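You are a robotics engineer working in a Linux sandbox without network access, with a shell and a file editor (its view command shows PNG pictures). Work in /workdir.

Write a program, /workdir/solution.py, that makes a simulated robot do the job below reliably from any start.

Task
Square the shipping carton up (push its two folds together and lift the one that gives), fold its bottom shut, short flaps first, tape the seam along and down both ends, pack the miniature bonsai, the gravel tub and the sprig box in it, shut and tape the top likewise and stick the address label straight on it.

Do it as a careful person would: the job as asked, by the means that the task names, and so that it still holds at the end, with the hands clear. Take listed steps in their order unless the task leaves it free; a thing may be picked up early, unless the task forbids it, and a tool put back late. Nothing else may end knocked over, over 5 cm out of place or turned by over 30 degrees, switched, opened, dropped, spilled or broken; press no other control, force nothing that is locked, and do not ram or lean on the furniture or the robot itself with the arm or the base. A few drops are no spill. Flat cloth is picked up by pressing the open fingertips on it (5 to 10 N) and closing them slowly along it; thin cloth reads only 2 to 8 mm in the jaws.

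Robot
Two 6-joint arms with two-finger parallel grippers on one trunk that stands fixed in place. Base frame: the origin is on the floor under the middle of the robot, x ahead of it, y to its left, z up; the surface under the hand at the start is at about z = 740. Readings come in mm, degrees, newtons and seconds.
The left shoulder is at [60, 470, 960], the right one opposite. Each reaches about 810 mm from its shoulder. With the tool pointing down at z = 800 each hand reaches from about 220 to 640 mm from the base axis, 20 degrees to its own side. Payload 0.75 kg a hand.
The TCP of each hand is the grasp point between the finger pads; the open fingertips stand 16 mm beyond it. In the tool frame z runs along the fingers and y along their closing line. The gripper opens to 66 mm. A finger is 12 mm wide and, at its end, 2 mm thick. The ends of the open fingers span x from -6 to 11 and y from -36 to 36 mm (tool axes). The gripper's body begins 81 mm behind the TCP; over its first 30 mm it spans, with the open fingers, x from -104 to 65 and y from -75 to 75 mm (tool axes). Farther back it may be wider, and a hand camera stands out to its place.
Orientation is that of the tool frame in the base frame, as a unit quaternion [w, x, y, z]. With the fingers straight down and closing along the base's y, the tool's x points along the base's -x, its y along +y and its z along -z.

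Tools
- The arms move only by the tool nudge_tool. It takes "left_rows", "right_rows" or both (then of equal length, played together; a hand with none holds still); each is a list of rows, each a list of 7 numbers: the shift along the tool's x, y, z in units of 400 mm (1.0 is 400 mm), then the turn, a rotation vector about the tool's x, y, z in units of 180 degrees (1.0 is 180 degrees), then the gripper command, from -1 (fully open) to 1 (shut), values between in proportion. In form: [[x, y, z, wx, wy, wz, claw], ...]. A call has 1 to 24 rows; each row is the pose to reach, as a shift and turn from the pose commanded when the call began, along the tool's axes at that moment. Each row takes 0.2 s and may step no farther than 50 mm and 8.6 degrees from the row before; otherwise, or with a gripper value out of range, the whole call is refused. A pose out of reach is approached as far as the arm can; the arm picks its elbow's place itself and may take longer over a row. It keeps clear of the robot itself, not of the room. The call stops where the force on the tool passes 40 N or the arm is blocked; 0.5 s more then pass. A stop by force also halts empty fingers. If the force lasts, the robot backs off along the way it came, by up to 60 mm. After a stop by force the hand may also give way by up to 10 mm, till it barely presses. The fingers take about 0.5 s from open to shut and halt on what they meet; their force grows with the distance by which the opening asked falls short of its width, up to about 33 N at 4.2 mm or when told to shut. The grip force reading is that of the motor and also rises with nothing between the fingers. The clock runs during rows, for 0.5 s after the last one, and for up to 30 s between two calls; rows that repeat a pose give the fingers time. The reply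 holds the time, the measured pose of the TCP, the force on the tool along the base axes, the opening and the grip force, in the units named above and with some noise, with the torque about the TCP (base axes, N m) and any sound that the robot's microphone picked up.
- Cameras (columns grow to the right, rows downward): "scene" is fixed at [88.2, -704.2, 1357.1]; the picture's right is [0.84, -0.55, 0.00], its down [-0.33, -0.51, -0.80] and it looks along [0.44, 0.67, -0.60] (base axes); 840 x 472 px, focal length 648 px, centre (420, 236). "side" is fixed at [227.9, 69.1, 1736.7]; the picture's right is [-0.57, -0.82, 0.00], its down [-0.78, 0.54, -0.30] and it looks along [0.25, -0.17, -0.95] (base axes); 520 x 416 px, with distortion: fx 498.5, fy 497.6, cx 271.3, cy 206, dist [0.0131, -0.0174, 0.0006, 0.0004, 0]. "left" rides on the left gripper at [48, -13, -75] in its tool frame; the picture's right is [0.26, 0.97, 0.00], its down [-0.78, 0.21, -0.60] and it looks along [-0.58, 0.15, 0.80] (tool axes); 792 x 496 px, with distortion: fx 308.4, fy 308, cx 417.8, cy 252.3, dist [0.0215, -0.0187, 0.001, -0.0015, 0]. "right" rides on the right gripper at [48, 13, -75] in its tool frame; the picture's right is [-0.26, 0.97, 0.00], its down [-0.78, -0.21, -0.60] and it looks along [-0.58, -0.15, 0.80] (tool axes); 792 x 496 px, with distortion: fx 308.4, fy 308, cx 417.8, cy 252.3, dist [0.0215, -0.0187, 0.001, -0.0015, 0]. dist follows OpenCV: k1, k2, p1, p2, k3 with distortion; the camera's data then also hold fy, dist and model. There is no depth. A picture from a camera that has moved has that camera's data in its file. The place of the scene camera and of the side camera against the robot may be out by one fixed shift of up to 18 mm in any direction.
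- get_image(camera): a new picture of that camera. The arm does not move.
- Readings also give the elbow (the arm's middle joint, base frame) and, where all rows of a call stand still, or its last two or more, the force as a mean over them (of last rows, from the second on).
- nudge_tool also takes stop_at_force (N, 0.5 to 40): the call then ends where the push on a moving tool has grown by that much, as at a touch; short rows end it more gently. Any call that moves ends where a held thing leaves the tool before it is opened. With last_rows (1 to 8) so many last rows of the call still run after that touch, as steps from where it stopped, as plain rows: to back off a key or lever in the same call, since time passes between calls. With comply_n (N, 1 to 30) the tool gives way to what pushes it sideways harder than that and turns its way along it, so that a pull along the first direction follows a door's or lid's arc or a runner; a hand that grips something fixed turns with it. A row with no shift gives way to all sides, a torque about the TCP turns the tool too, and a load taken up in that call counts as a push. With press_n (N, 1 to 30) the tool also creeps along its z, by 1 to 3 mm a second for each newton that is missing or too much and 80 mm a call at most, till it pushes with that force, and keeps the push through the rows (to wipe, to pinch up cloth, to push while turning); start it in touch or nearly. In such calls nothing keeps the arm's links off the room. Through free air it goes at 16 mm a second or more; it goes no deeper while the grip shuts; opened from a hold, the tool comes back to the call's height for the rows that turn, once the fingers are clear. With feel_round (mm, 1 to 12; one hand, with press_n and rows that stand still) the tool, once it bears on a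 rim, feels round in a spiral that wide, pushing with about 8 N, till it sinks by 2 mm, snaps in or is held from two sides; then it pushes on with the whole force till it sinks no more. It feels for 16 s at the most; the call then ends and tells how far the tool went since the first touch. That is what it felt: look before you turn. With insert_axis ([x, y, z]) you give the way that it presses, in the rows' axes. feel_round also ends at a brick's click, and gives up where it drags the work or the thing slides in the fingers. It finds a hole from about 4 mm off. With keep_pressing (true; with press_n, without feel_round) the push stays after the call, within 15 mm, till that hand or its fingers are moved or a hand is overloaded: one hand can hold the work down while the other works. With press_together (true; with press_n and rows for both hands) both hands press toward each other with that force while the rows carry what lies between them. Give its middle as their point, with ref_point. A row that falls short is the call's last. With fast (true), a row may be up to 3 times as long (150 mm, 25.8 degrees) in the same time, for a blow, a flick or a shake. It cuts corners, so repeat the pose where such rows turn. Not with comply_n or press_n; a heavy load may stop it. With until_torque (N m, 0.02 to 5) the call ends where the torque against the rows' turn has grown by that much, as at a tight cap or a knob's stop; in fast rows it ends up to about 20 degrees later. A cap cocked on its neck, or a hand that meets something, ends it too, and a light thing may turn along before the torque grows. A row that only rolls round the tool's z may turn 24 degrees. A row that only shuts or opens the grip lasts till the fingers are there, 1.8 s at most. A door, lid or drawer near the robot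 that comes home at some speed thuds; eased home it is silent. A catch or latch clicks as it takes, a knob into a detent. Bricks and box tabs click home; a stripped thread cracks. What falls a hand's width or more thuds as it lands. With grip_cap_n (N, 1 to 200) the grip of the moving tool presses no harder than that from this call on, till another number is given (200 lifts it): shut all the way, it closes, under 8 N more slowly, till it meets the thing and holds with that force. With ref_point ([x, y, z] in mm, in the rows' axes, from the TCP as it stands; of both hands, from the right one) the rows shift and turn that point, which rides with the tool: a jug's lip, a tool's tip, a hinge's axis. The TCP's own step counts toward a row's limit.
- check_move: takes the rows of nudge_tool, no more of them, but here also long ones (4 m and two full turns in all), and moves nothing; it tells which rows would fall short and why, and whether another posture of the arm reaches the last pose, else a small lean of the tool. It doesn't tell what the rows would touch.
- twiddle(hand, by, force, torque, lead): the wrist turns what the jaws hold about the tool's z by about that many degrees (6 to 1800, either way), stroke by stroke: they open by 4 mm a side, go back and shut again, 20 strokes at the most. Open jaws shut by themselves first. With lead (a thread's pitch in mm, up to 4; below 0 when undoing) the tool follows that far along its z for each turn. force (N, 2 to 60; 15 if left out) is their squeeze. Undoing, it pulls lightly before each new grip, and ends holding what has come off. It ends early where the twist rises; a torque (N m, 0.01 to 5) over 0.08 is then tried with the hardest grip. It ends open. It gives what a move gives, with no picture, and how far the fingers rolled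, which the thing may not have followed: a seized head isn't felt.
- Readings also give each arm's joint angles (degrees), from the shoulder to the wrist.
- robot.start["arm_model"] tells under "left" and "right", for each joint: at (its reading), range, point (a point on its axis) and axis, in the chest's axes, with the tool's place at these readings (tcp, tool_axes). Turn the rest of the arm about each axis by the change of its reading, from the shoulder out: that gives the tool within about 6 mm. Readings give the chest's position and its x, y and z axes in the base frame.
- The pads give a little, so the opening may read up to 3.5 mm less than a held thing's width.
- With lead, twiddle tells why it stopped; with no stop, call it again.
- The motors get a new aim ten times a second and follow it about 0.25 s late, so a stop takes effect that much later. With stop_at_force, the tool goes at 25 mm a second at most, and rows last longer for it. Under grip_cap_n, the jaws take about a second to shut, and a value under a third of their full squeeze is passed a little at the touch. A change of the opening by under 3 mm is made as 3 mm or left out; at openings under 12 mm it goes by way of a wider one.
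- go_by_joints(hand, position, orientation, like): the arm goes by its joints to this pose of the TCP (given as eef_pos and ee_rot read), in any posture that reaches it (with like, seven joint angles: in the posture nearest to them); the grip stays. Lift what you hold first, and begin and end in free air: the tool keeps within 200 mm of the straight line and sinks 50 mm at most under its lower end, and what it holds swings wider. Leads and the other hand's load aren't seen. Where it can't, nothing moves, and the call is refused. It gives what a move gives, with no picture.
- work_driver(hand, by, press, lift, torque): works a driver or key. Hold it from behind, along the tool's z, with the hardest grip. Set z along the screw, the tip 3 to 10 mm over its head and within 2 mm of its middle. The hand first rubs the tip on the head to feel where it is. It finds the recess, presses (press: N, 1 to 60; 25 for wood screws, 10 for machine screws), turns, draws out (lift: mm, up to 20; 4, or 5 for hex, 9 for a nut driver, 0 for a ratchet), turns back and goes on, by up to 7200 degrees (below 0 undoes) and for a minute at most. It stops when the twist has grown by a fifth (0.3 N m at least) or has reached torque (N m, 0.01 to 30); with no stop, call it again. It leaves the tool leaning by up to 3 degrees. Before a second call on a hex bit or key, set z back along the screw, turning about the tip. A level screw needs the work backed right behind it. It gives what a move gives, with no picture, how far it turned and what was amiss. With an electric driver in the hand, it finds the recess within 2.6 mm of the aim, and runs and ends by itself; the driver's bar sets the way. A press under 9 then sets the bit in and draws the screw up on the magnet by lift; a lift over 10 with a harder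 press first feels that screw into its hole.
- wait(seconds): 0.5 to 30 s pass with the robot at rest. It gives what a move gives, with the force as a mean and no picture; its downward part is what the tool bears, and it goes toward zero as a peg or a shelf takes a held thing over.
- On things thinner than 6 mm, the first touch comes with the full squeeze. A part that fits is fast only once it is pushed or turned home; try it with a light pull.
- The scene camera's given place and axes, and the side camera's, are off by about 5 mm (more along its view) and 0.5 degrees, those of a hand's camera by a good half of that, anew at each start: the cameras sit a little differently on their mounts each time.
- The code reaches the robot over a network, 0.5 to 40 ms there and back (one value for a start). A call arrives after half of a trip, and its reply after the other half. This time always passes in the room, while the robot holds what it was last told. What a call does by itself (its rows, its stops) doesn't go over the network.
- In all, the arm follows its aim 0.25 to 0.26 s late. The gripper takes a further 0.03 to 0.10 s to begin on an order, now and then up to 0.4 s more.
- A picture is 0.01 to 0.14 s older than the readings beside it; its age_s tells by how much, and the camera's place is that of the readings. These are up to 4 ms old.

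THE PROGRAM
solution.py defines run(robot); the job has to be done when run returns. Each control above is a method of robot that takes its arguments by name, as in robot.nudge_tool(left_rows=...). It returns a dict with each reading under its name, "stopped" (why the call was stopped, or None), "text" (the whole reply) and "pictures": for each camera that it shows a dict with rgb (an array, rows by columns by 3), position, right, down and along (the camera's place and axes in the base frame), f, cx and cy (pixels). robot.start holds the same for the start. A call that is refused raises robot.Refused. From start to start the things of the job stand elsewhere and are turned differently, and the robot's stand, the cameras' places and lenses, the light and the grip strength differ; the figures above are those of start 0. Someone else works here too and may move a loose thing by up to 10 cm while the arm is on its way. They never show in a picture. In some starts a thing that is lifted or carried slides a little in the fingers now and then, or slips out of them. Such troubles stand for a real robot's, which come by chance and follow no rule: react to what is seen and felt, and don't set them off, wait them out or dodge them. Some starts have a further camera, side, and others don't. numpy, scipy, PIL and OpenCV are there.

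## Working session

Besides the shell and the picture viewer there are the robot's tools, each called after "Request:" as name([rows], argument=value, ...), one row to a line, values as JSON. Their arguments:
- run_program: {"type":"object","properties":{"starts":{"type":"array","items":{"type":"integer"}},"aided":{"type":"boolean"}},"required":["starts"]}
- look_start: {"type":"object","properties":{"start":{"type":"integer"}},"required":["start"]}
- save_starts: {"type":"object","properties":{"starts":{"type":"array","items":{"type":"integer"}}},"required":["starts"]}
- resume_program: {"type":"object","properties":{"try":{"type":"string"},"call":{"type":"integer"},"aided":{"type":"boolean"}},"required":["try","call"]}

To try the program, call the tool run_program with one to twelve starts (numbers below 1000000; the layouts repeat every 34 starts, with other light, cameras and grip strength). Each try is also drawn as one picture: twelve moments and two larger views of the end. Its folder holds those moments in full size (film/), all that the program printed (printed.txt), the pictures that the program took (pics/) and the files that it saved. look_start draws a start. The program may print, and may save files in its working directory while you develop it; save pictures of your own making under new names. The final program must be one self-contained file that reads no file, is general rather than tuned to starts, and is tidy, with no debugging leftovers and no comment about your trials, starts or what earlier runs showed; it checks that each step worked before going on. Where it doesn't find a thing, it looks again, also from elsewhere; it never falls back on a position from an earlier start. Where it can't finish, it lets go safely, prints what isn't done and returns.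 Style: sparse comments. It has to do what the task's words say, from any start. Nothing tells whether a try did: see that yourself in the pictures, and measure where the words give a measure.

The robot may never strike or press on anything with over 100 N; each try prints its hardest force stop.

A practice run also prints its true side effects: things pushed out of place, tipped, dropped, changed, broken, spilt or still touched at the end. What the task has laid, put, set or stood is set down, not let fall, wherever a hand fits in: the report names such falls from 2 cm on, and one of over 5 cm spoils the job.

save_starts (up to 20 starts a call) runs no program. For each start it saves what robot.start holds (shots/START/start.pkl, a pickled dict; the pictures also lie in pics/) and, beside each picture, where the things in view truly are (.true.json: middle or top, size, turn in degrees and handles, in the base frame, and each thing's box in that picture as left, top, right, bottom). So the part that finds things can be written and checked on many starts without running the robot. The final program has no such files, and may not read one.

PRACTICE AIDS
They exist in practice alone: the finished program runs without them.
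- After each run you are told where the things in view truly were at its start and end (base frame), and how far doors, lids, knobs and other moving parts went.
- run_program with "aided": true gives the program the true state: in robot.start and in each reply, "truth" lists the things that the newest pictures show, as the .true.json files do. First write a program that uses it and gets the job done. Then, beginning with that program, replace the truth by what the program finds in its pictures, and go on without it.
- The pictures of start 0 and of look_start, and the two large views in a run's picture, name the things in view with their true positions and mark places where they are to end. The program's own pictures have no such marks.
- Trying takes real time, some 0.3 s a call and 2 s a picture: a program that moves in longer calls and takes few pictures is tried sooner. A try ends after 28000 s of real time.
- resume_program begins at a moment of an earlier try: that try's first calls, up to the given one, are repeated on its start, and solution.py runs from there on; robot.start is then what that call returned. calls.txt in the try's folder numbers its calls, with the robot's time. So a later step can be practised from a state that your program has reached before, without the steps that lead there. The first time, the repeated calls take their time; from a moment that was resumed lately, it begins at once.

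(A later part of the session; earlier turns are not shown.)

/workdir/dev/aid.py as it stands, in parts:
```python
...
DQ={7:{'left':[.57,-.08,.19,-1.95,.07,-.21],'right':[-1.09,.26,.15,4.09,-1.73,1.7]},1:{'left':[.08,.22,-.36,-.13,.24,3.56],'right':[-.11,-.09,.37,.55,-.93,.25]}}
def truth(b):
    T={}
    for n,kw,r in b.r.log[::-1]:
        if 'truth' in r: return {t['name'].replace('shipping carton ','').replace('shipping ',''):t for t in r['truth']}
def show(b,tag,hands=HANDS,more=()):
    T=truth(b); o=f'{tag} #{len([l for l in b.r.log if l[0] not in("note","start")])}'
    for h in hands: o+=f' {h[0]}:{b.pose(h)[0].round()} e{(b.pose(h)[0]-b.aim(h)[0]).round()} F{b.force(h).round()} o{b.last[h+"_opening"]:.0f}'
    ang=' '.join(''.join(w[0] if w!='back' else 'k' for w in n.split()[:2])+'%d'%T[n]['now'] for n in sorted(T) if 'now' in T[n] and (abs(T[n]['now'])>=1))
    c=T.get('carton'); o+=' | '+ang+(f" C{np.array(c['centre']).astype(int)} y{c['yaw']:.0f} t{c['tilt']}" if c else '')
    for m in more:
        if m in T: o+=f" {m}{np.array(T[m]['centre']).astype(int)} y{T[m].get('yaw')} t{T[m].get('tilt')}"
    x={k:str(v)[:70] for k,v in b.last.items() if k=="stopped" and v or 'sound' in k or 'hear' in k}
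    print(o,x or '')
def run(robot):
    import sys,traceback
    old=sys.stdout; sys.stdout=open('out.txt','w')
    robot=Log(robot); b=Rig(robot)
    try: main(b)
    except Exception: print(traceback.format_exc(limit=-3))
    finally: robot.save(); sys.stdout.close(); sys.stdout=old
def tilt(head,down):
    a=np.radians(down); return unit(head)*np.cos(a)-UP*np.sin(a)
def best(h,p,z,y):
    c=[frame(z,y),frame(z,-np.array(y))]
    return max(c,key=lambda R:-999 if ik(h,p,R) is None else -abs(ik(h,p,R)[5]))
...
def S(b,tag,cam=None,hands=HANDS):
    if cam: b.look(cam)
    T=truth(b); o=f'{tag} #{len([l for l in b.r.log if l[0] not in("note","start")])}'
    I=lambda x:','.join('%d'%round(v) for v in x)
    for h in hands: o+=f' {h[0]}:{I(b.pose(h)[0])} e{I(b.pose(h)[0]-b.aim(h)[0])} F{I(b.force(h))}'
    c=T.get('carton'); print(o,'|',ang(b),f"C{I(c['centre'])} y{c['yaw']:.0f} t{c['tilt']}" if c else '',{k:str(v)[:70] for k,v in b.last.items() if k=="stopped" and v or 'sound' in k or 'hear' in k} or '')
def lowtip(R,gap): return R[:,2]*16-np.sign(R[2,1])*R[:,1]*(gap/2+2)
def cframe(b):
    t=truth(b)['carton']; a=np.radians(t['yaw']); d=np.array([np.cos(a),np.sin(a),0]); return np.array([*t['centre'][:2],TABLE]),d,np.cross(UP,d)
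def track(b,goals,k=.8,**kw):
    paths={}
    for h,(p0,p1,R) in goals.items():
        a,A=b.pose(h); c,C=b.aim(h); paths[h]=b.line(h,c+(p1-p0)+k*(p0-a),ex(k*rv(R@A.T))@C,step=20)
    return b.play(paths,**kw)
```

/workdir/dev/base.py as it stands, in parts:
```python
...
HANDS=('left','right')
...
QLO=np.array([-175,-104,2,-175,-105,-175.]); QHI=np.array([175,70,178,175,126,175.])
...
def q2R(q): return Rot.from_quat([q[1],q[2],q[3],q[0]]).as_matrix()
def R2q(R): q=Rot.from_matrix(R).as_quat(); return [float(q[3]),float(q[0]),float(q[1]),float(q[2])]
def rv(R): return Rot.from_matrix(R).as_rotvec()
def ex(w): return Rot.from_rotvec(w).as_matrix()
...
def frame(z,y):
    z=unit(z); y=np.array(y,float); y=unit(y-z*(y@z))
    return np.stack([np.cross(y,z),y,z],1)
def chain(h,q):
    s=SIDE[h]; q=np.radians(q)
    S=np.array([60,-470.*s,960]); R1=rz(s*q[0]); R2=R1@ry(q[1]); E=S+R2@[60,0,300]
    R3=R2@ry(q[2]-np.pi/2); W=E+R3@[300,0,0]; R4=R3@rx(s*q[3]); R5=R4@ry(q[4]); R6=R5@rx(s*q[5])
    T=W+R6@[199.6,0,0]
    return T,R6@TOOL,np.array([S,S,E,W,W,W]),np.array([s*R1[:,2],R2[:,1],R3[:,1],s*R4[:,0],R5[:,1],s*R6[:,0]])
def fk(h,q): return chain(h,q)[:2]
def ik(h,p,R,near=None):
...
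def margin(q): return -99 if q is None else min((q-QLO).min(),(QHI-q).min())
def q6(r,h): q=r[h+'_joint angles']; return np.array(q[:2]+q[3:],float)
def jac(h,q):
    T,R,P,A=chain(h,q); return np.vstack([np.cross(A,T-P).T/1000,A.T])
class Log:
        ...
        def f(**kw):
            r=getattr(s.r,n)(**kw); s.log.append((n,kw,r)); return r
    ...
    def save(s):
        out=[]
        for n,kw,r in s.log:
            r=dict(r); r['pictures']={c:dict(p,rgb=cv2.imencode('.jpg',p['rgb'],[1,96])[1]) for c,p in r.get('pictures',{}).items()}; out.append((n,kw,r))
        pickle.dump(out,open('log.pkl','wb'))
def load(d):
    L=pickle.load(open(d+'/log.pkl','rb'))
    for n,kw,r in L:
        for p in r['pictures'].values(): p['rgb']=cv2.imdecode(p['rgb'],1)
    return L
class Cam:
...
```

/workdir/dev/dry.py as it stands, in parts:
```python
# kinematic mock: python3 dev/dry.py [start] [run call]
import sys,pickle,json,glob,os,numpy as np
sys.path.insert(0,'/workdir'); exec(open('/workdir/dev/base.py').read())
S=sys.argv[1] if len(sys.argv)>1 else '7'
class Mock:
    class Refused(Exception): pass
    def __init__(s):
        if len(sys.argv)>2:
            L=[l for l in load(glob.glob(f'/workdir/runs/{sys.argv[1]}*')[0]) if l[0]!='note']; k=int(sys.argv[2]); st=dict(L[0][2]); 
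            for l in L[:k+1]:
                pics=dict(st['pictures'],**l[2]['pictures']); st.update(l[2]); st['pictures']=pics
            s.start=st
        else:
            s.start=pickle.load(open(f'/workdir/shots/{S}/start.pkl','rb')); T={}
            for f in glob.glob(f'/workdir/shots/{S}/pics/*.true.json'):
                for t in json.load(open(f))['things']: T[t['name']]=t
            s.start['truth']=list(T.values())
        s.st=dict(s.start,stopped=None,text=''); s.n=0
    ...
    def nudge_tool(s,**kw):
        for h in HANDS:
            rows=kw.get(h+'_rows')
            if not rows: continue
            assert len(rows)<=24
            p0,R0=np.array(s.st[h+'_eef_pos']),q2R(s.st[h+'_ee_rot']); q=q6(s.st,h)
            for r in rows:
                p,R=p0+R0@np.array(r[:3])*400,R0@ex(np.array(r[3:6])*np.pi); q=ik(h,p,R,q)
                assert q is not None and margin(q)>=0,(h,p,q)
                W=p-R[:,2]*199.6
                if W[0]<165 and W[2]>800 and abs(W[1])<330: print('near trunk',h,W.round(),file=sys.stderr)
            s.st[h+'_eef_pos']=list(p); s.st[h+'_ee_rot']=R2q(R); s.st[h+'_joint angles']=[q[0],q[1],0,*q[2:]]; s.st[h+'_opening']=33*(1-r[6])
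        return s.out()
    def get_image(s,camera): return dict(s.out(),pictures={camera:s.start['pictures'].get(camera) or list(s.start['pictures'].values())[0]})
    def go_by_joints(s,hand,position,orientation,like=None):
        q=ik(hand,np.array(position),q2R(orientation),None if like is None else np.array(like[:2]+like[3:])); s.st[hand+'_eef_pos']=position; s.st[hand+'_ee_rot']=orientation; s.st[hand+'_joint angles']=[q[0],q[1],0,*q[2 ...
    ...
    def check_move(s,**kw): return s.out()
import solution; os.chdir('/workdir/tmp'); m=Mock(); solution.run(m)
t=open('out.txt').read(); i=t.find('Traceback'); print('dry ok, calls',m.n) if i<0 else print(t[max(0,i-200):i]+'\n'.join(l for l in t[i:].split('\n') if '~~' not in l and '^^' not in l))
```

```bash
cd /workdir; cp dev/rig.py dev/rig_old.py; cat > dev/rig.py <<'E'
TABLE=740.
UP=np.array([0,0,1.])
STIFF=np.array([72,160,136,100,60,20.])
def grip_value(mm): return float(np.clip(1-mm/33.,-1,1))
def gravity(h,q):
    T,R,P,A=chain(h,q); S,E,W=P[0],P[2],P[3]; t=np.zeros(6)
    for m,c,n in((.8,S+.68*(E-S),2),(.75,E+.6*(W-E),3),(.95,W+.5*(T-W),6)):
        t[:n]+=(np.cross(c-P[:n],[0,0,-9.81*m/1000])*A[:n]).sum(1)
    return t
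def slack(h,q):
    G=gravity(h,q)
    return G*[0,.135,.15,.3,.15,0],np.array([.21,.2+.05*abs(G[1]),.42,.1,.1,.22])
class Rig:
    def __init__(s,robot):
        s.r=robot; s.last=robot.start
        s.dq={h:np.zeros(6) for h in HANDS}
        s.cmd={h:s.read(h) for h in HANDS}
        s.bias={h:np.zeros(6) for h in HANDS}; s.way={h:np.zeros(6) for h in HANDS}
        s.push={h:np.zeros(3) for h in HANDS}; s.goal={}
        s.gap={h:(66. if s.last[h+'_opening']>60 else s.last[h+'_opening']) if s.last[h+'_grasp_force']<8 else 0. for h in HANDS}
    def read(s,h): return np.array(s.last[h+'_eef_pos'],float),q2R(s.last[h+'_ee_rot'])
    def q(s,h):
        q=q6(s.last,h); p,R=s.read(h); a,A=fk(h,q); J=jac(h,q); J[:3]*=5
        return q+s.dq[h]+np.degrees(np.linalg.solve(J.T@J+.01*np.eye(6),J.T@np.r_[(p-a)/200,rv(R@A.T)]))
    def pose(s,h): return fk(h,s.q(h))
    def aim(s,h): return s.goal.get(h) or s.pose(h)
    def force(s,h): return np.array(s.last[h+'_force'],float)
    def joints(s,h,path):
        q=s.q(h); out=[]
        for p,R,*_ in path:
            q=ik(h,np.array(p,float),R,q)
            if q is None or margin(q-s.dq[h])<0 or abs(q[4])<8: raise ValueError(f'{h} hand cannot reach {np.round(p)} {q}')
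            out.append(q)
        return out
    def play(s,paths,**kw):
        n=max(len(v) for v in paths.values()); nom={}
        for h,v in paths.items():
            v=v+[v[-1]]*(n-len(v)); at=s.q(h); nom[h]=[]; s.goal[h]=v[-1][:2]
            for q,(_,_,g) in zip(s.joints(h,v),v):
                sag,rub=slack(h,q); go=np.abs(q-at)>.06
                s.way[h]=np.where(go,np.sign(q-at),s.way[h]*.7); at=np.where(go,q,at)
                c=q-s.dq[h]-sag+rub*s.way[h]+s.bias[h]+np.degrees(jac(h,q)[:3].T@s.push[h]/STIFF)
                nom[h].append(fk(h,np.clip(c,QLO+.3,QHI-.3))+(g,))
        rows={h:[] for h in paths}; prev={h:s.cmd[h] for h in paths}
        for k in range(n):
            m=max(max(np.linalg.norm(nom[h][k][0]-prev[h][0])/49,np.linalg.norm(rv(prev[h][1].T@nom[h][k][1]))/np.radians(8.4)) for h in paths)
            m=max(1,int(np.ceil(m)))
            for h in paths:
                p,R,g=nom[h][k]; p0,R0=prev[h]; w=rv(R0.T@R)
                rows[h]+=[(p0+(p-p0)*j/m,R0@ex(w*j/m),g) for j in range(1,m+1)]; prev[h]=(p,R)
        n=len(next(iter(rows.values()))); per=int(np.ceil(n/np.ceil(n/24)))
        for i in range(0,n,per):
            args={}
            for h in paths:
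                p0,R0=s.cmd[h]; args[h+'_rows']=[]
                for p,R,g in rows[h][i:i+per]:
                    if g is not None: s.gap[h]=g
                    args[h+'_rows'].append([float(v) for v in(*(R0.T@(p-p0)/400),*(rv(R0.T@R)/np.pi),grip_value(s.gap[h]))])
                s.cmd[h]=(p,R)
            s.last=s.r.nudge_tool(**args,**kw)
            why=s.last['stopped'] or next((l for l in s.last['text'].split('\n') if 'out of reach' in l),None)
            if why:
                print('  !',why)
                for h in HANDS:
                    if h in paths or h in why: s.cmd[h]=s.read(h); s.goal.pop(h,0); s.bias[h][:]=0; s.push[h]=np.zeros(3)
                return why
    def line(s,h,p,R=None,g=None,step=40.,start=None,n=None):
        p0,R0=start or s.aim(h); R=R0 if R is None else R; p=np.array(p,float); w=rv(R0.T@R)
        n=n or int(max(1,np.ceil(np.linalg.norm(p-p0)/step),np.ceil(np.degrees(np.linalg.norm(w))/7)))
        return [(p0+(p-p0)*k/n,R0@ex(w*k/n),g) for k in range(1,n+1)]
    def jline(s,h,p,R,g=None,like=None):
        q0=s.q(h); q1=ik(h,np.array(p,float),R,like)
        if q1 is None: raise ValueError(f'{h} hand cannot reach {np.round(p)}')
        q1[[3,5]]=(q1[[3,5]]+180)%360-180
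        ts=np.linspace(0,1,60); P=[fk(h,q0+(q1-q0)*t) for t in ts]
        c=np.r_[0,np.cumsum([max(np.linalg.norm(b[0]-a[0])/42,np.linalg.norm(rv(a[1].T@b[1]))/np.radians(7.3),np.abs(q1-q0).max()/59/12) for a,b in zip(P,P[1:])])]
        n=max(1,int(np.ceil(c[-1]))); s.bias[h][:]=0
        return [fk(h,q0+(q1-q0)*t)+(g,) for t in np.interp(np.arange(1,n+1)/n*c[-1],c,ts)]
    def move(s,h,p,R=None,g=None,step=40.,**kw): return s.play({h:s.line(h,p,R,g,step)},**kw)
    def jmove(s,h,p,R,g=None,like=None): return s.play({h:s.jline(h,p,R,g,like)})
    def miss(s,h): return s.pose(h)[0]-s.aim(h)[0]
    def learn(s,h,gain=.85,most=1.5):
        e=ik(h,*s.aim(h),s.q(h))-s.q(h); s.bias[h]=np.clip(s.bias[h]+gain*e,-most,most)
    def settle(s,*hands,tol=1.,tries=4,most=1.5):
        for _ in range(tries):
            off=[h for h in hands if np.linalg.norm(s.miss(h))>tol]
            if not off: return True
            for h in off: s.learn(h,most=most)
            if s.play({h:[s.aim(h)+(None,)] for h in off}): return False
    def anchor(s,h):
        q=s.q(h); c=q-s.dq[h]-slack(h,q)[0]; p,R=fk(h,c); s.goal[h]=s.pose(h)
        s.last=s.r.go_by_joints(hand=h,position=[float(x) for x in p],orientation=R2q(R),like=[float(x) for x in(c[0],c[1],0,*c[2:])]); s.cmd[h]=(p,R)
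    def grip(s,h,g,n=3,**kw): return s.play({h:[s.aim(h)+(g,)]*n},**kw)
    def wait(s,t): s.last=s.r.wait(seconds=t)
    def look(s,name):
        r=s.r.get_image(camera=name); s.seen=r; return Cam(r['pictures'][name])
E
python3 - <<'E'
s=open('/workdir/dev/aid.py').read()
s=s[:s.index('def track(')]
s=s.replace("    except Exception: print(traceback.format_exc(limit=-3))\n    finally: robot.save();","    except Exception: print(traceback.format_exc(limit=-3))\n    finally: robot.save(); pickle.dump({k:v for k,v in b.__dict__.items() if k not in('r','last','seen')},open('state.pkl','wb'));")
s=s.replace("' {h[0]}:{I(b.pose(h)[0])} e{I(b.pose(h)[0]-b.aim(h)[0])}","' {h[0]}:{I(b.pose(h)[0])} e{I(b.miss(h))}")
open('/workdir/dev/aid.py','w').write(s)
E
cat > dev/x_sq.py <<'E'
def main(b):
    b.dq={h:np.array(v) for h,v in DQ[7].items()}
    c=np.array([491,-59,TABLE]); a=np.radians(-83); d=np.array([np.cos(a),np.sin(a),0]); v=np.cross(UP,d)
    pl,RL=b.pose('left'); pr,RR=b.pose('right')
    b.play({'left':b.line('left',pl+UP*110+[-60,60,0]),'right':b.line('right',pr-v*25+UP*15)})
    b.anchor('left'); b.anchor('right'); b.move('left',[330,200,1000]); H=['right']
    zr=tilt(v-d*.15,41); RR=frame(zr,np.cross(d,zr)*np.sign(np.cross(d,zr)@RR[:,1]))
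    pr=c+d*88-v*116+UP*6-zr*16
    b.move('right',pr-v*35+UP*12,RR,g=0); S(b,'pre',hands=H); b.settle('right'); S(b,'pre','right',H)
    b.move('right',pr,step=6); S(b,'in',hands=H); b.settle('right',tries=2); S(b,'in','right',H)
    dn=-np.sign(RR[2,1])*RR[:,1]
    for g in(15,30,45,66):
        b.play({'right':[(pr-dn*g/2-UP*2,RR,g)]*3}); S(b,f'open{g}','right',H)
    b.look('scene')
    b.play({'right':[(pr-dn*g/2-UP*2,RR,g) for g in(55,45,35,25,15,5,0,0)]}); S(b,'shut','right',H)
E
./mk dev/x_sq.py 027 31
```

```text
dry ok, calls 25
```

Request:
resume_program(try="027_start7", call=39, aided=true)

```text
start 7: the program ran to its end; ended at 68 s after 21 calls; force stops 0; side effects: none; picture: runs/030_start7/film.png
truly, at the start (base frame, mm): shipping carton middle [450.0, -55.0, 742.0], turned -90.0 degrees; miniature bonsai middle [456.0, 315.0, 783.0], turned -162.0 degrees; shipping carton inside top [400.0, -55.0, 818.0], turned -90.0 degrees; gravel tub middle [312.0, 283.0, 771.0], turned 174.0 degrees; sprig box middle [315.0, 152.0, 757.0], turned -12.0 degrees; address label middle [555.0, 220.0, 815.0], turned -90.0 degrees; shipping carton front bottom flap middle [356.0, -55.0, 742.0], turned to 0.0 degrees (shut 90.0, open 0.0); shipping carton left bottom flap middle [360.0, -20.0, 748.0], turned to 0.0 degrees (shut 90.0, open 0.0); shipping carton back bottom flap middle [356.0, -205.0, 751.0], turned to 0.0 degrees (shut 90.0, open 0.0); shipping carton left wall middle [450.0, -20.0, 748.0], turned to 2.0 degrees (shut 90.0, open 0.0); shipping carton back wall middle [450.0, -205.0, 751.0], turned to 178.0 degrees (shut 90.0, open 0.0); label feeder middle [581.0, 220.0, 777.0], turned -90.0 degrees; shipping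 carton left top flap middle [540.0, -20.0, 748.0], turned to 0.0 degrees (shut 90.0, open 0.0); shipping carton front top flap middle [544.0, -55.0, 742.0], turned to 0.0 degrees (shut 90.0, open 0.0); shipping carton back top flap middle [544.0, -205.0, 751.0], turned to 0.0 degrees (shut 90.0, open 0.0); red tape gun middle [464.0, -456.0, 769.0], turned 10.0 degrees
truly, at the end (base frame, mm): shipping carton middle [514.0, -32.0, 742.0], turned -78.0 degrees; miniature bonsai middle [456.0, 315.0, 783.0], turned -162.0 degrees; shipping carton inside top [465.0, -43.0, 818.0], turned -78.0 degrees; gravel tub middle [312.0, 283.0, 771.0], turned 174.0 degrees; sprig box middle [315.0, 152.0, 757.0], turned -12.0 degrees; address label middle [555.0, 220.0, 815.0], turned -90.0 degrees; shipping carton back bottom flap middle [455.0, -198.0, 761.0], turned to -14.9 degrees (shut 90.0, open 0.0); shipping carton right bottom flap middle [465.0, -232.0, 744.0], turned to 0.2 degrees (shut 90.0, open 0.0); shipping carton front bottom flap middle [422.0, -52.0, 742.0], turned to 0.2 degrees (shut 90.0, open 0.0); shipping carton left bottom flap middle [418.0, -17.0, 748.0], turned to 0.1 degrees (shut 90.0, open 0.0); shipping carton back wall middle [546.0, -178.0, 751.0], turned to 178.0 degrees (shut 90.0, open 0.0); shipping carton right wall middle [553.0, -213.0, 744.0], turned to 2.0 degrees (shut 90.0, open 0.0); shipping carton left wall middle [506.0, 2.0, 748.0], turned to 2.0 degrees (shut 90.0, open 0.0); shipping carton back top flap middle [637.0, -158.0, 751.0], turned to 0.0 degrees (shut 90.0, open 0.0); shipping carton front top flap middle [605.0, -12.0, 742.0], turned to 0.3 degrees (shut 90.0, open 0.0); shipping carton left top flap middle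 [594.0, 22.0, 748.0], turned to 0.0 degrees (shut 90.0, open 0.0)
truly, parts that move: shipping carton front bottom flap turns from 90 (shut) to 0 (open) degrees: 0 at the start, -0.4 to 0.2 on the way, 0.2 at the end; shipping carton left bottom flap turns from 90 (shut) to 0 (open) degrees: 0 at the start, 0 to 0.1 on the way, 0.1 at the end; shipping carton back bottom flap turns from 90 (shut) to 0 (open) degrees: 0 at the start, -15.2 to 0 on the way, -14.9 at the end; shipping carton left wall turns from 90 (shut) to 0 (open) degrees: 2 at the start, 2 to 2.1 on the way, 2 at the end; shipping carton back wall turns from 90 (shut) to 0 (open) degrees: 178 at the start, 177.9 to 178 on the way, 178 at the end; shipping carton left top flap turns from 90 (shut) to 0 (open) degrees: 0 at the start, 0 to 0 on the way, 0 at the end; shipping carton front top flap turns from 90 (shut) to 0 (open) degrees: 0 at the start, 0 to 0.3 on the way, 0.3 at the end; shipping carton back top flap turns from 90 (shut) to 0 (open) degrees: 0 at the start, 0 to 0 on the way, 0 at the end
```

```bash
cd /workdir; ./last; ./mo right,scene 4 400 - -8:
```

```text
/workdir/runs/030_start7
pre #5 r:340,-168,767 e0,0,-1 F-2,-1,2 | kb-13.5 lw2.0  
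pre #7 r:340,-168,768 e0,0,0 F0,3,-3 | kb-13.5 lw2.0  
in #8 r:374,-163,757 e-1,1,1 F-2,-2,3 | kb-13.5 lw2.0  
in #10 r:375,-163,756 e0,1,0 F-2,-1,2 | kb-13.5 lw2.0  
open15 #12 r:380,-164,758 e0,-1,-2 F0,0,-3 | kb-15.1 fb-0.4 ft0.2 lw2.1 rb-0.5 C495,-36,742 y-79 t0 
open30 #14 r:384,-164,764 e0,-2,-2 F0,0,-3 | kb-15.2 fb-0.4 ft0.2 lw2.0 rb-0.4 C506,-33,743 y-78 t1 
open45 #16 r:390,-163,771 e0,-1,0 F-1,-1,-1 | kb-14.9 fb0.2 ft0.3 lb0.1 lw2.0 rb0.2  
open66 #18 r:397,-162,778 e0,-1,-1 F0,0,-2 | kb-14.9 fb0.2 ft0.3 lb0.1 lw2.0 rb0.2  
shut #21 r:376,-164,756 e1,-1,1 F1,0,2 | kb-14.9 fb0.2 ft0.3 lb0.1 lw2.0 rb0.2 rw2.0 C514,-32,742 y-78 t0 
/workdir/runs/030_start7 8 (500, 1600, 3)
```

View /workdir/tmp/m.png

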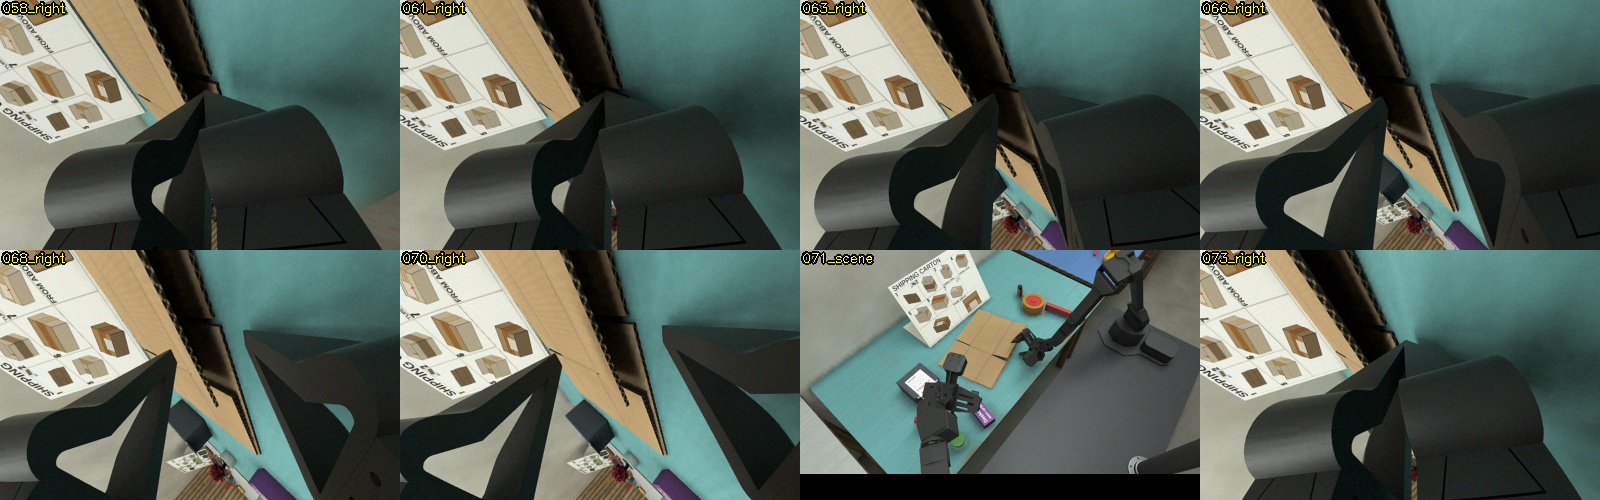

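```bash
cd /workdir
cat > dev/x_sq.py <<'E'
def main(b):
    b.dq={h:np.array(v) for h,v in DQ[7].items()}
    c=np.array([491,-59,TABLE]); a=np.radians(-83); d=np.array([np.cos(a),np.sin(a),0]); v=np.cross(UP,d)
    pl,RL=b.pose('left'); pr,RR=b.pose('right')
    b.play({'left':b.line('left',pl+UP*90+[-60,40,0]),'right':b.line('right',pr-v*25+UP*15)})
    b.anchor('left'); b.anchor('right')
    zr=tilt(v-d*.1,33); RR=frame(zr,np.cross(d,zr)*np.sign(np.cross(d,zr)@RR[:,1]))
    pr=c+d*228-v*119+UP*10-lowtip(RR,50)
    b.move('right',pr-v*35+UP*5,RR,g=50)
    zl=tilt(v+d*.8,36); RL=best('left',c+d*70-v*125+UP*50,zl,UP); tl=lowtip(RL,66); print(RL[:,0],RR[:,0])
    pl=c+d*85-v*117+UP*3.5-tl
    b.jmove('left',pl-v*40+UP*60,RL,66); b.move('left',pl-v*30+UP*6); b.settle('left'); S(b,'l','left')
    b.move('left',pl+UP*4,step=6); S(b,'lin','left')
    b.push['left']=-UP*10; b.move('left',pl,step=2); S(b,'pin','left')
    b.move('right',pr,step=6); S(b,'rin','right')
    dn=-np.sign(RR[2,1])*RR[:,1]; p0=pr+dn*23+UP*8
    b.play({'right':[(p0-dn*g/2,RR,g) for g in(40,30,20,10,0,0,0)]}); S(b,'grip','right')
    for h in (15,30,45,60,80,100,120,140):
        t=np.arcsin(min(1,h*.7/150)); p=p0+UP*h-d*150*(1-np.cos(t))+v*h*.08
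        b.move('right',p,step=8); b.learn('right',most=4); S(b,f'h{h}','left')
    b.look('scene'); b.look('right')
E
./mk dev/x_sq.py 027 31
```

```text
dry ok, calls 37
```

Request:
resume_program(try="027_start7", call=39, aided=true)

```text
start 7: the program ran to its end; ended at 77 s after 37 calls; force stops 1, the hardest at 46 N; side effects: post carton back bottom is still touched; post carton front bottom is still touched; picture: runs/031_start7/film.png
truly, at the start (base frame, mm): shipping carton middle [450.0, -55.0, 742.0], turned -90.0 degrees; miniature bonsai middle [456.0, 315.0, 783.0], turned -162.0 degrees; shipping carton inside top [400.0, -55.0, 818.0], turned -90.0 degrees; gravel tub middle [312.0, 283.0, 771.0], turned 174.0 degrees; sprig box middle [315.0, 152.0, 757.0], turned -12.0 degrees; address label middle [555.0, 220.0, 815.0], turned -90.0 degrees; shipping carton front bottom flap middle [356.0, -55.0, 742.0], turned to 0.0 degrees (shut 90.0, open 0.0); shipping carton left bottom flap middle [360.0, -20.0, 748.0], turned to 0.0 degrees (shut 90.0, open 0.0); shipping carton back bottom flap middle [356.0, -205.0, 751.0], turned to 0.0 degrees (shut 90.0, open 0.0); shipping carton left wall middle [450.0, -20.0, 748.0], turned to 2.0 degrees (shut 90.0, open 0.0); shipping carton back wall middle [450.0, -205.0, 751.0], turned to 178.0 degrees (shut 90.0, open 0.0); label feeder middle [581.0, 220.0, 777.0], turned -90.0 degrees; shipping carton left top flap middle [540.0, -20.0, 748.0], turned to 0.0 degrees (shut 90.0, open 0.0); shipping carton front top flap middle [544.0, -55.0, 742.0], turned to 0.0 degrees (shut 90.0, open 0.0); shipping carton back top flap middle [544.0, -205.0, 751.0], turned to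 0.0 degrees (shut 90.0, open 0.0); red tape gun middle [464.0, -456.0, 769.0], turned 10.0 degrees
truly, at the end (base frame, mm): shipping carton middle [498.0, -60.0, 764.0], turned -85.0 degrees; miniature bonsai middle [456.0, 315.0, 783.0], turned -162.0 degrees; shipping carton inside top [449.0, -50.0, 841.0], turned -85.0 degrees; gravel tub middle [312.0, 283.0, 771.0], turned 174.0 degrees; sprig box middle [315.0, 152.0, 757.0], turned -12.0 degrees; address label middle [555.0, 220.0, 815.0], turned -90.0 degrees; shipping carton back bottom flap middle [422.0, -201.0, 845.0], turned to -30.7 degrees (shut 90.0, open 0.0); shipping carton right bottom flap middle [423.0, -244.0, 815.0], turned to 0.0 degrees (shut 90.0, open 0.0); shipping carton back wall middle [510.0, -198.0, 823.0], turned to 168.9 degrees (shut 90.0, open 0.0); shipping carton front bottom flap middle [404.0, -67.0, 766.0], turned to -0.3 degrees (shut 90.0, open 0.0); shipping carton right wall middle [513.0, -238.0, 812.0], turned to 11.1 degrees (shut 90.0, open 0.0); shipping carton left bottom flap middle [406.0, -27.0, 778.0], turned to -0.9 degrees (shut 90.0, open 0.0); shipping carton left wall middle [495.0, -21.0, 775.0], turned to 11.1 degrees (shut 90.0, open 0.0); shipping carton back top flap middle [604.0, -191.0, 821.0], turned to 0.0 degrees (shut 90.0, open 0.0); red tape gun middle [464.0, -456.0, 769.0], turned 10.0 degrees; shipping carton right top flap middle [602.0, -231.0, 810.0], turned to -0.0 degrees (shut 90.0, open 0.0)
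truly, parts that move: shipping carton front bottom flap turns from 90 (shut) to 0 (open) degrees: 0 at the start, -1.1 to 1.2 on the way, -0.3 at the end; shipping carton left bottom flap turns from 90 (shut) to 0 (open) degrees: 0 at the start, -0.9 to 0 on the way, -0.9 at the end; shipping carton back bottom flap turns from 90 (shut) to 0 (open) degrees: 0 at the start, -36.9 to 0 on the way, -30.7 at the end; shipping carton left wall turns from 90 (shut) to 0 (open) degrees: 2 at the start, 2 to 12.6 on the way, 11.1 at the end; shipping carton back wall turns from 90 (shut) to 0 (open) degrees: 178 at the start, 167.4 to 178 on the way, 168.9 at the end; shipping carton left top flap turns from 90 (shut) to 0 (open) degrees: 0 at the start, 0 to 0 on the way, 0 at the end; shipping carton front top flap turns from 90 (shut) to 0 (open) degrees: 0 at the start, 0 to 0.1 on the way, 0.1 at the end; shipping carton back top flap turns from 90 (shut) to 0 (open) degrees: 0 at the start, 0 to 0 on the way, 0 at the end
```

```bash
cd /workdir; ./last; ./mo left,right,scene 5 320 - -15:
```

```text
/workdir/runs/031_start7
[0.5 0.9 0. ] [ 0.2 -1.  -0. ]
l #11 l:361,-165,785 e-1,0,-2 F1,-4,-2 r:365,-309,783 e-2,-4,-3 F0,1,1 | kb-13.5 lw2.0  
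lin #13 l:388,-163,783 e-4,-1,-2 F-4,9,2 r:365,-309,783 e-2,-4,-3 F1,1,1 | kb-13.5 lw2.0  
pin #15 l:388,-163,782 e-4,-1,1 F-2,3,11 r:365,-309,783 e-2,-4,-3 F1,0,1 | kb-13.5 lw2.0  
rin #17 l:388,-163,782 e-4,-1,0 F-3,3,12 r:402,-301,781 e0,0,0 F-2,-2,1 | kb-13.5 lw2.0 rw2.0  
grip #19 l:388,-163,782 e-4,-1,0 F-3,3,11 r:393,-305,773 e4,-3,3 F3,-1,1 | kb-20.3 fb-0.1 lw2.0 rw2.0  
h15 #21 l:387,-163,781 e-4,-1,0 F-2,4,12 r:394,-304,787 e3,-2,2 F5,1,-4 | kb-25.8 fb-0.1 lw3.5 rw3.5  
h30 #23 l:387,-163,781 e-5,-1,0 F-3,4,12 r:393,-303,800 e2,-2,0 F6,0,-5 | kb-27.1 fb-0.2 lw7.7 rw7.7 C483,-43,742 y-83 t0 
h45 #25 l:387,-163,781 e-5,-1,0 F-2,4,12 r:393,-301,814 e0,-2,-1 F8,-1,-4 | kb-28.0 fb-0.4 lw12.1 rw12.1 C484,-44,742 y-83 t0 
h60 #27 l:385,-164,782 e-7,-3,1 F-4,6,15 r:391,-301,819 e-3,-5,-11 F4,-3,-15 | kb-31.7 fb-0.1 lw12.6 rw12.6 C483,-47,742 y-84 t0 
h80 #29 l:386,-168,795 e-6,-6,14 F-7,11,21 r:392,-302,841 e-3,-11,-10 F5,-7,-20 | kb-34.9 fb-1.1 lw11.1 rw11.1 C484,-51,751 y-84 t3 
h100 #31 l:388,-170,807 e-4,-8,25 F-9,14,26 r:393,-299,859 e-3,-15,-11 F5,-12,-24 | kb-35.7 fb0.4 lw11.3 rw11.3 C488,-56,755 y-85 t7 
h120 #33 l:394,-170,820 e2,-8,39 F-12,19,34 r:398,-295,880 e2,-19,-10 F6,-17,-28 | kb-36.9 fb1.2 lb-0.5 lw10.9 rw10.9 C494,-58,763 y-85 t10 
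  ! stopped in row 2 (left hand): the force on the tool passed its limit at 46 N (the readings are from after the stop); the commanded pose is now the measured one
h140 #35 l:397,-170,827 e0,0,0 F-1,2,2 r:400,-295,885 e0,0,0 F1,-1,2 | kb-30.8 fb-0.3 lb-0.9 lw11.1 rw11.1 C498,-60,764 y-85 t11 {'stopped': 'stopped in row 2 (left hand): the force on the tool passed its limit a'}
/workdir/runs/031_start7 15 (600, 1600, 3)
```

View /workdir/tmp/m.png

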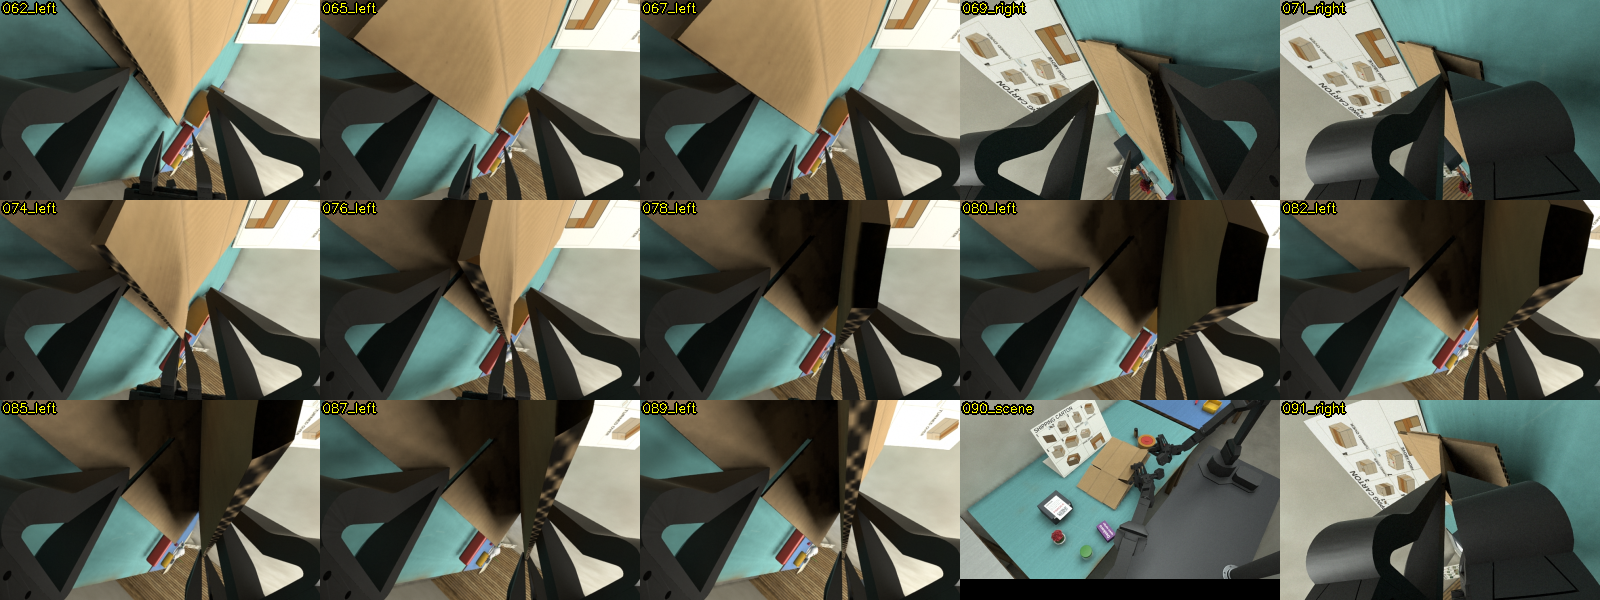

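```bash
cd /workdir
cat > dev/x_sq.py <<'E'
def main(b):
    b.dq={h:np.array(v) for h,v in DQ[7].items()}
    c=np.array([484,-44,TABLE]); a=np.radians(-83); d=np.array([np.cos(a),np.sin(a),0]); v=np.cross(UP,d)
    pl,RL=b.pose('left'); pr,RR=b.pose('right')
    b.cmd['left']=fk('left',b.q('left')-b.dq['left']+np.degrees(jac('left',b.q('left'))[:3].T@(-UP*10)/STIFF)-slack('left',b.q('left'))[0])
    b.move('left',pl+UP*5); b.move('left',pl+UP*6-v*60,step=10); S(b,'lout','left')
    b.grip('right',50); b.move('right',pr-v*40,step=10); S(b,'rout','left'); b.wait(10); S(b,'wait','left')
    b.play({'left':b.line('left',pl+UP*90-v*50),'right':b.line('right',pr-v*30+UP*120)})
    b.anchor('left'); b.anchor('right'); b.look('scene'); c,d,v=cframe(b); th=np.radians(truth(b)['left wall']['now'])
    zl=tilt(d,50); RL=frame(zl,UP); RL=RL if RL[:,0]@v>0 else frame(zl,-UP); pl=c-d*114+UP*1.5-zl*16
    RR=best('right',c+d*250+UP*50,-UP,v)
    def at(t): return c+d*(110+150*np.cos(t)+11)+UP*(5+150*np.sin(t))
    b.play({'left':b.jline('left',pl+UP*110,RL,0),'right':b.jline('right',at(th)+d*15+UP*110,RR,66)})
    b.play({'left':b.line('left',pl+UP*3-d*3),'right':b.line('right',at(th)+d*12)}); S(b,'down','scene')
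    b.push['left']=-UP*5; b.move('left',pl)
    prev=th
    for t in (0,4,10,20,35,50,65,80,95):
        t=th+np.radians(t); b.play({'right':[(at(x)-d*5,RR,None) for x in np.linspace(prev,t,4)]}); prev=t; b.learn('right',.5,3); S(b,'t%d'%np.degrees(t),'scene')
    b.push['left']*=0; b.move('right',at(t)+d*70+UP*10,step=10); S(b,'rel','scene'); b.wait(10); S(b,'wait','scene')
E
./mk dev/x_sq.py 031 25
```

```text
,819 e0,1,6 F8,-1,-4 | kb-28.0 fb-0.4 lw12.1 rw12.1 C484,-44,742 y-83 t0 
wait #8 l:329,-184,836 e1,-14,49 F-2,4,12 r:353,-304,819 e0,1,6 F8,-1,-4 | kb-28.0 fb-0.4 lw12.1 rw12.1 C484,-44,742 y-83 t0 
Traceback (most recent call last):
  File "/workdir/solution.py", line 254, in main
    b.play({'left':b.line('left',pl+UP*3-d*3),'right':b.line('right',at(th)+d*12)}); S(b,'down','scene')
  File "/workdir/solution.py", line 136, in play
    for q,(_,_,g) in zip(s.joints(h,v),v):
  File "/workdir/solution.py", line 129, in joints
    if q is None or margin(q-s.dq[h])<0 or abs(q[4])<8: raise ValueError(f'{h} hand cannot reach {np.round(p)} {q}')
ValueError: left hand cannot reach [469.  80. 828.] [  33.7   37.9   88.7   53.1   37.5 -178.3]
```

```bash
cd /workdir; python3 - <<'E'
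s=open('/workdir/dev/aid.py').read()
i=s.index('def run(robot)'); j=s.index('def tilt(')
s=s[:i]+'''SNAP={}
def ncall(b): return OFFSET+len([l for l in b.r.log if l[0] not in("note","start")])
def snap(b): SNAP[ncall(b)]=pickle.dumps({k:v for k,v in b.__dict__.items() if k not in('r','last','seen')})
def run(robot):
    import sys,traceback,base64
    old=sys.stdout; sys.stdout=open('out.txt','w')
    robot=Log(robot); b=Rig(robot)
    if STATE: b.__dict__.update(pickle.loads(base64.b64decode(STATE)))
    try: main(b)
    except Exception: print(traceback.format_exc(limit=-3))
    finally: robot.save(); snap(b); pickle.dump((OFFSET,SNAP),open('state.pkl','wb')); sys.stdout.close(); sys.stdout=old
'''+s[j:]
s=s.replace('''T=truth(b); o=f'{tag} #{len([l for l in b.r.log if l[0] not in("note","start")])}'\n    I=''','''snap(b); T=truth(b); o=f'{tag} #{ncall(b)}'\n    I=''')
s+='''def path_margin(h,path,dq=0):
    q=ik(h,*path[0][:2]); m=99
    for p,R,*_ in path:
        q=ik(h,np.array(p,float),R,q) if q is not None else None
        if q is None: return -99
        m=min(m,margin(q-dq),abs(q[4])-12,(p-R[:,2]*199.6)[0]-165)
    return m
def rolls(h,pts,z,y):
    return max([frame(z,y),frame(z,-np.array(y))],key=lambda R:path_margin(h,[(p,R) for p in pts]))
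'''
open('/workdir/dev/aid.py','w').write(s)
s=open('/workdir/dev/dry.py').read()
s=s.replace("k=int(sys.argv[2]); st","k=int(sys.argv[2])-solution.BASE; st").replace("class Mock:","import solution\nclass Mock:")
open('/workdir/dev/dry.py','w').write(s)
E
cat > mk <<'E'
#!/usr/bin/env python3
import sys,glob,pickle,base64,subprocess,os
os.chdir('/workdir'); f,*a=sys.argv[1:]; st=''; off=base=0
if len(a)>1:
    d=glob.glob(f'runs/{a[0]}*')[0]; off=int(a[1]); L=pickle.load(open(d+'/log.pkl','rb'))
    base=len([l for l in open(d+'/calls.txt') if l.strip()])-len([l for l in L if l[0] not in('note','start')])
    try: st=base64.b64encode(pickle.load(open(d+'/state.pkl','rb'))[1][off]).decode()
    except Exception as e: print('no snapshot',repr(e)[:50])
open('solution.py','w').write(f'STATE={st!r}; OFFSET={off}; BASE={base}\n'+''.join(open(x).read() for x in['dev/base.py','dev/rig.py','dev/aid.py']+f.split('+')))
o=subprocess.run(['python3','dev/dry.py']+a,capture_output=True,text=True); t=o.stderr.split('\n')
print('\n'.join([l for l in t if 'near trunk' in l][:2]+[l for l in t if l and 'near trunk' not in l][-6:]+[o.stdout.strip()]))
E
sed -i 's/RL=frame(zl,UP); RL=RL if RL\[:,0\]@v>0 else frame(zl,-UP); pl=c-d\*114+UP\*1.5-zl\*16/pl=c-d*114+UP*1.5-zl*16; RL=rolls("left",[pl,pl+UP*110],zl,UP)/; s/zl=tilt(d,50)/zl=tilt(d+v*.15,50)/' dev/x_sq.py; ./mk dev/x_sq.py 031 64
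```

```text
no snapshot KeyError(1)
dry ok, calls 38
```

Request:
resume_program(try="031_start7", call=64, aided=true)

```text
start 7: the program ran to its end; ended at 89 s after 11 calls; force stops 0; side effects: post carton front bottom is still touched; picture: runs/032_start7/film.png
truly, at the start (base frame, mm): shipping carton middle [450.0, -55.0, 742.0], turned -90.0 degrees; miniature bonsai middle [456.0, 315.0, 783.0], turned -162.0 degrees; shipping carton inside top [400.0, -55.0, 818.0], turned -90.0 degrees; gravel tub middle [312.0, 283.0, 771.0], turned 174.0 degrees; sprig box middle [315.0, 152.0, 757.0], turned -12.0 degrees; address label middle [555.0, 220.0, 815.0], turned -90.0 degrees; shipping carton front bottom flap middle [356.0, -55.0, 742.0], turned to 0.0 degrees (shut 90.0, open 0.0); shipping carton left bottom flap middle [360.0, -20.0, 748.0], turned to 0.0 degrees (shut 90.0, open 0.0); shipping carton back bottom flap middle [356.0, -205.0, 751.0], turned to 0.0 degrees (shut 90.0, open 0.0); shipping carton left wall middle [450.0, -20.0, 748.0], turned to 2.0 degrees (shut 90.0, open 0.0); shipping carton back wall middle [450.0, -205.0, 751.0], turned to 178.0 degrees (shut 90.0, open 0.0); label feeder middle [581.0, 220.0, 777.0], turned -90.0 degrees; shipping carton left top flap middle [540.0, -20.0, 748.0], turned to 0.0 degrees (shut 90.0, open 0.0); shipping carton front top flap middle [544.0, -55.0, 742.0], turned to 0.0 degrees (shut 90.0, open 0.0); shipping carton back top flap middle [544.0, -205.0, 751.0], turned to 0.0 degrees (shut 90.0, open 0.0); red tape gun middle [464.0, -456.0, 769.0], turned 10.0 degrees
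truly, at the end (base frame, mm): miniature bonsai middle [456.0, 315.0, 783.0], turned -162.0 degrees; shipping carton inside top [394.0, -35.0, 872.0], turned -79.0 degrees; gravel tub middle [312.0, 283.0, 771.0], turned 174.0 degrees; sprig box middle [315.0, 152.0, 757.0], turned -12.0 degrees; address label middle [555.0, 220.0, 815.0], turned -90.0 degrees; shipping carton back bottom flap middle [371.0, -199.0, 862.0], turned to -15.2 degrees (shut 90.0, open 0.0); shipping carton right bottom flap middle [377.0, -237.0, 854.0], turned to 0.1 degrees (shut 90.0, open 0.0); shipping carton back wall middle [459.0, -189.0, 835.0], turned to 178.0 degrees (shut 90.0, open 0.0); shipping carton front bottom flap middle [339.0, -62.0, 808.0], turned to -0.2 degrees (shut 90.0, open 0.0); shipping carton right wall middle [464.0, -225.0, 837.0], turned to 2.0 degrees (shut 90.0, open 0.0); shipping carton left bottom flap middle [338.0, -26.0, 805.0], turned to 0.1 degrees (shut 90.0, open 0.0); shipping carton left wall middle [425.0, -14.0, 788.0], turned to 2.0 degrees (shut 90.0, open 0.0); shipping carton back top flap middle [550.0, -177.0, 817.0], turned to -0.1 degrees (shut 90.0, open 0.0); shipping carton right top flap middle [552.0, -212.0, 820.0], turned to 0.4 degrees (shut 90.0, open 0.0); shipping carton front top flap middle [522.0, -36.0, 773.0], turned to 2.0 degrees (shut 90.0, open 0.0); shipping carton left top flap middle [513.0, -1.0, 771.0], turned to -1.5 degrees (shut 90.0, open 0.0)
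truly, parts that move: shipping carton front bottom flap turns from 90 (shut) to 0 (open) degrees: 0 at the start, -2.5 to 0 on the way, -0.2 at the end; shipping carton left bottom flap turns from 90 (shut) to 0 (open) degrees: 0 at the start, 0 to 0.1 on the way, 0.1 at the end; shipping carton back bottom flap turns from 90 (shut) to 0 (open) degrees: 0 at the start, -29.3 to 0 on the way, -15.2 at the end; shipping carton left wall turns from 90 (shut) to 0 (open) degrees: 2 at the start, 2 to 12.1 on the way, 2 at the end; shipping carton back wall turns from 90 (shut) to 0 (open) degrees: 178 at the start, 167.9 to 178 on the way, 178 at the end; shipping carton left top flap turns from 90 (shut) to 0 (open) degrees: 0 at the start, -1.5 to 0 on the way, -1.5 at the end; shipping carton front top flap turns from 90 (shut) to 0 (open) degrees: 0 at the start, 0 to 2 on the way, 2 at the end; shipping carton back top flap turns from 90 (shut) to 0 (open) degrees: 0 at the start, -0.1 to 0 on the way, -0.1 at the end
```

```bash
cd /workdir; ./last; ./mo scene 5 320 250,60,620,340 -13:
```

```text
/workdir/runs/032_start7
lout #67 l:367,-155,793 e40,15,5 F8,-6,-4 r:384,-295,810 e0,0,0 F-3,-2,-2 | kb-29.3 kt-0.1 fb-2.5 ft1.0 lt-0.4 lw5.3 C458,-32,748 y-81 t3 
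rout #70 l:325,-175,797 e-2,-5,9 F0,-8,-4 r:349,-301,817 e-4,5,3 F4,0,-3 | kb-18.4 kt-0.1 fb-1.9 ft1.1 lt-0.5 lw5.9  
wait #72 l:326,-174,797 e-1,-4,10 F-1,-5,-3 r:349,-301,817 e-5,4,4 F1,-1,-2 | kb-17.8 kt-0.1 fb-2.1 ft1.1 lt-0.5 lw5.4  
Traceback (most recent call last):
  File "solution.py", line 48, in f
    r=getattr(s.r,n)(**kw); s.log.append((n,kw,r)); return r
Refused: it found no way there; nothing movedTraceback (most recent call last):
  File "/workdir/./mo", line 15, in <module>
    H=max(i.shape[0] for i in o); o=[np.pad(i,((0,H-i.shape[0]),(0,0),(0,0))) for i in o]
ValueError: max() iterable argument is empty
```

View /workdir/tmp/m.png

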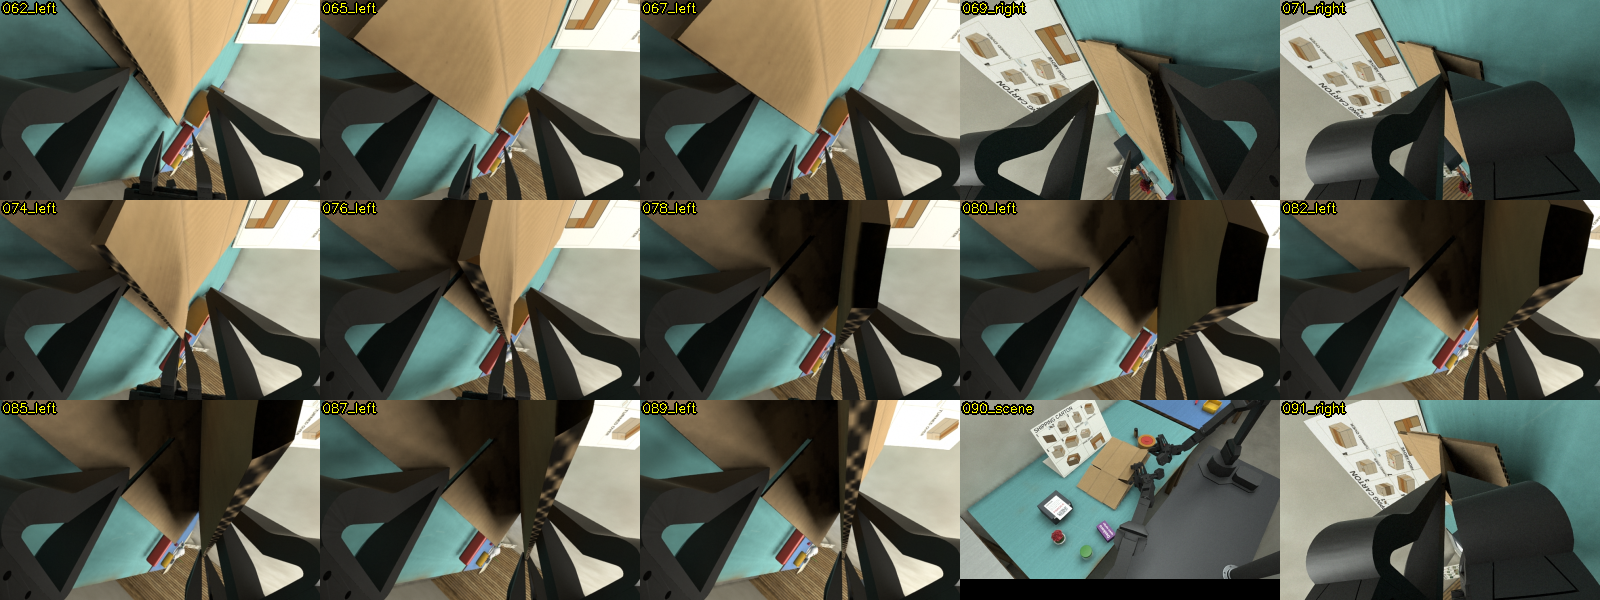

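```bash
cd /workdir; ls runs/032_start7/pics/*.png | tail -4; sed -i 's|^a=sys.argv\[1:\]+\[None\]\*6|a=sys.argv[1:]+[None]*6; cv2.imwrite("/workdir/tmp/m.png",np.zeros((8,8,3),np.uint8))|' mo; ./mo left 3 520 100,60,500,360 -3:
```

```text
runs/032_start7/pics/079_left.png
runs/032_start7/pics/082_left.png
runs/032_start7/pics/086_left.png
runs/032_start7/pics/089_left.png
/workdir/runs/032_start7 3 (390, 1560, 3)
```

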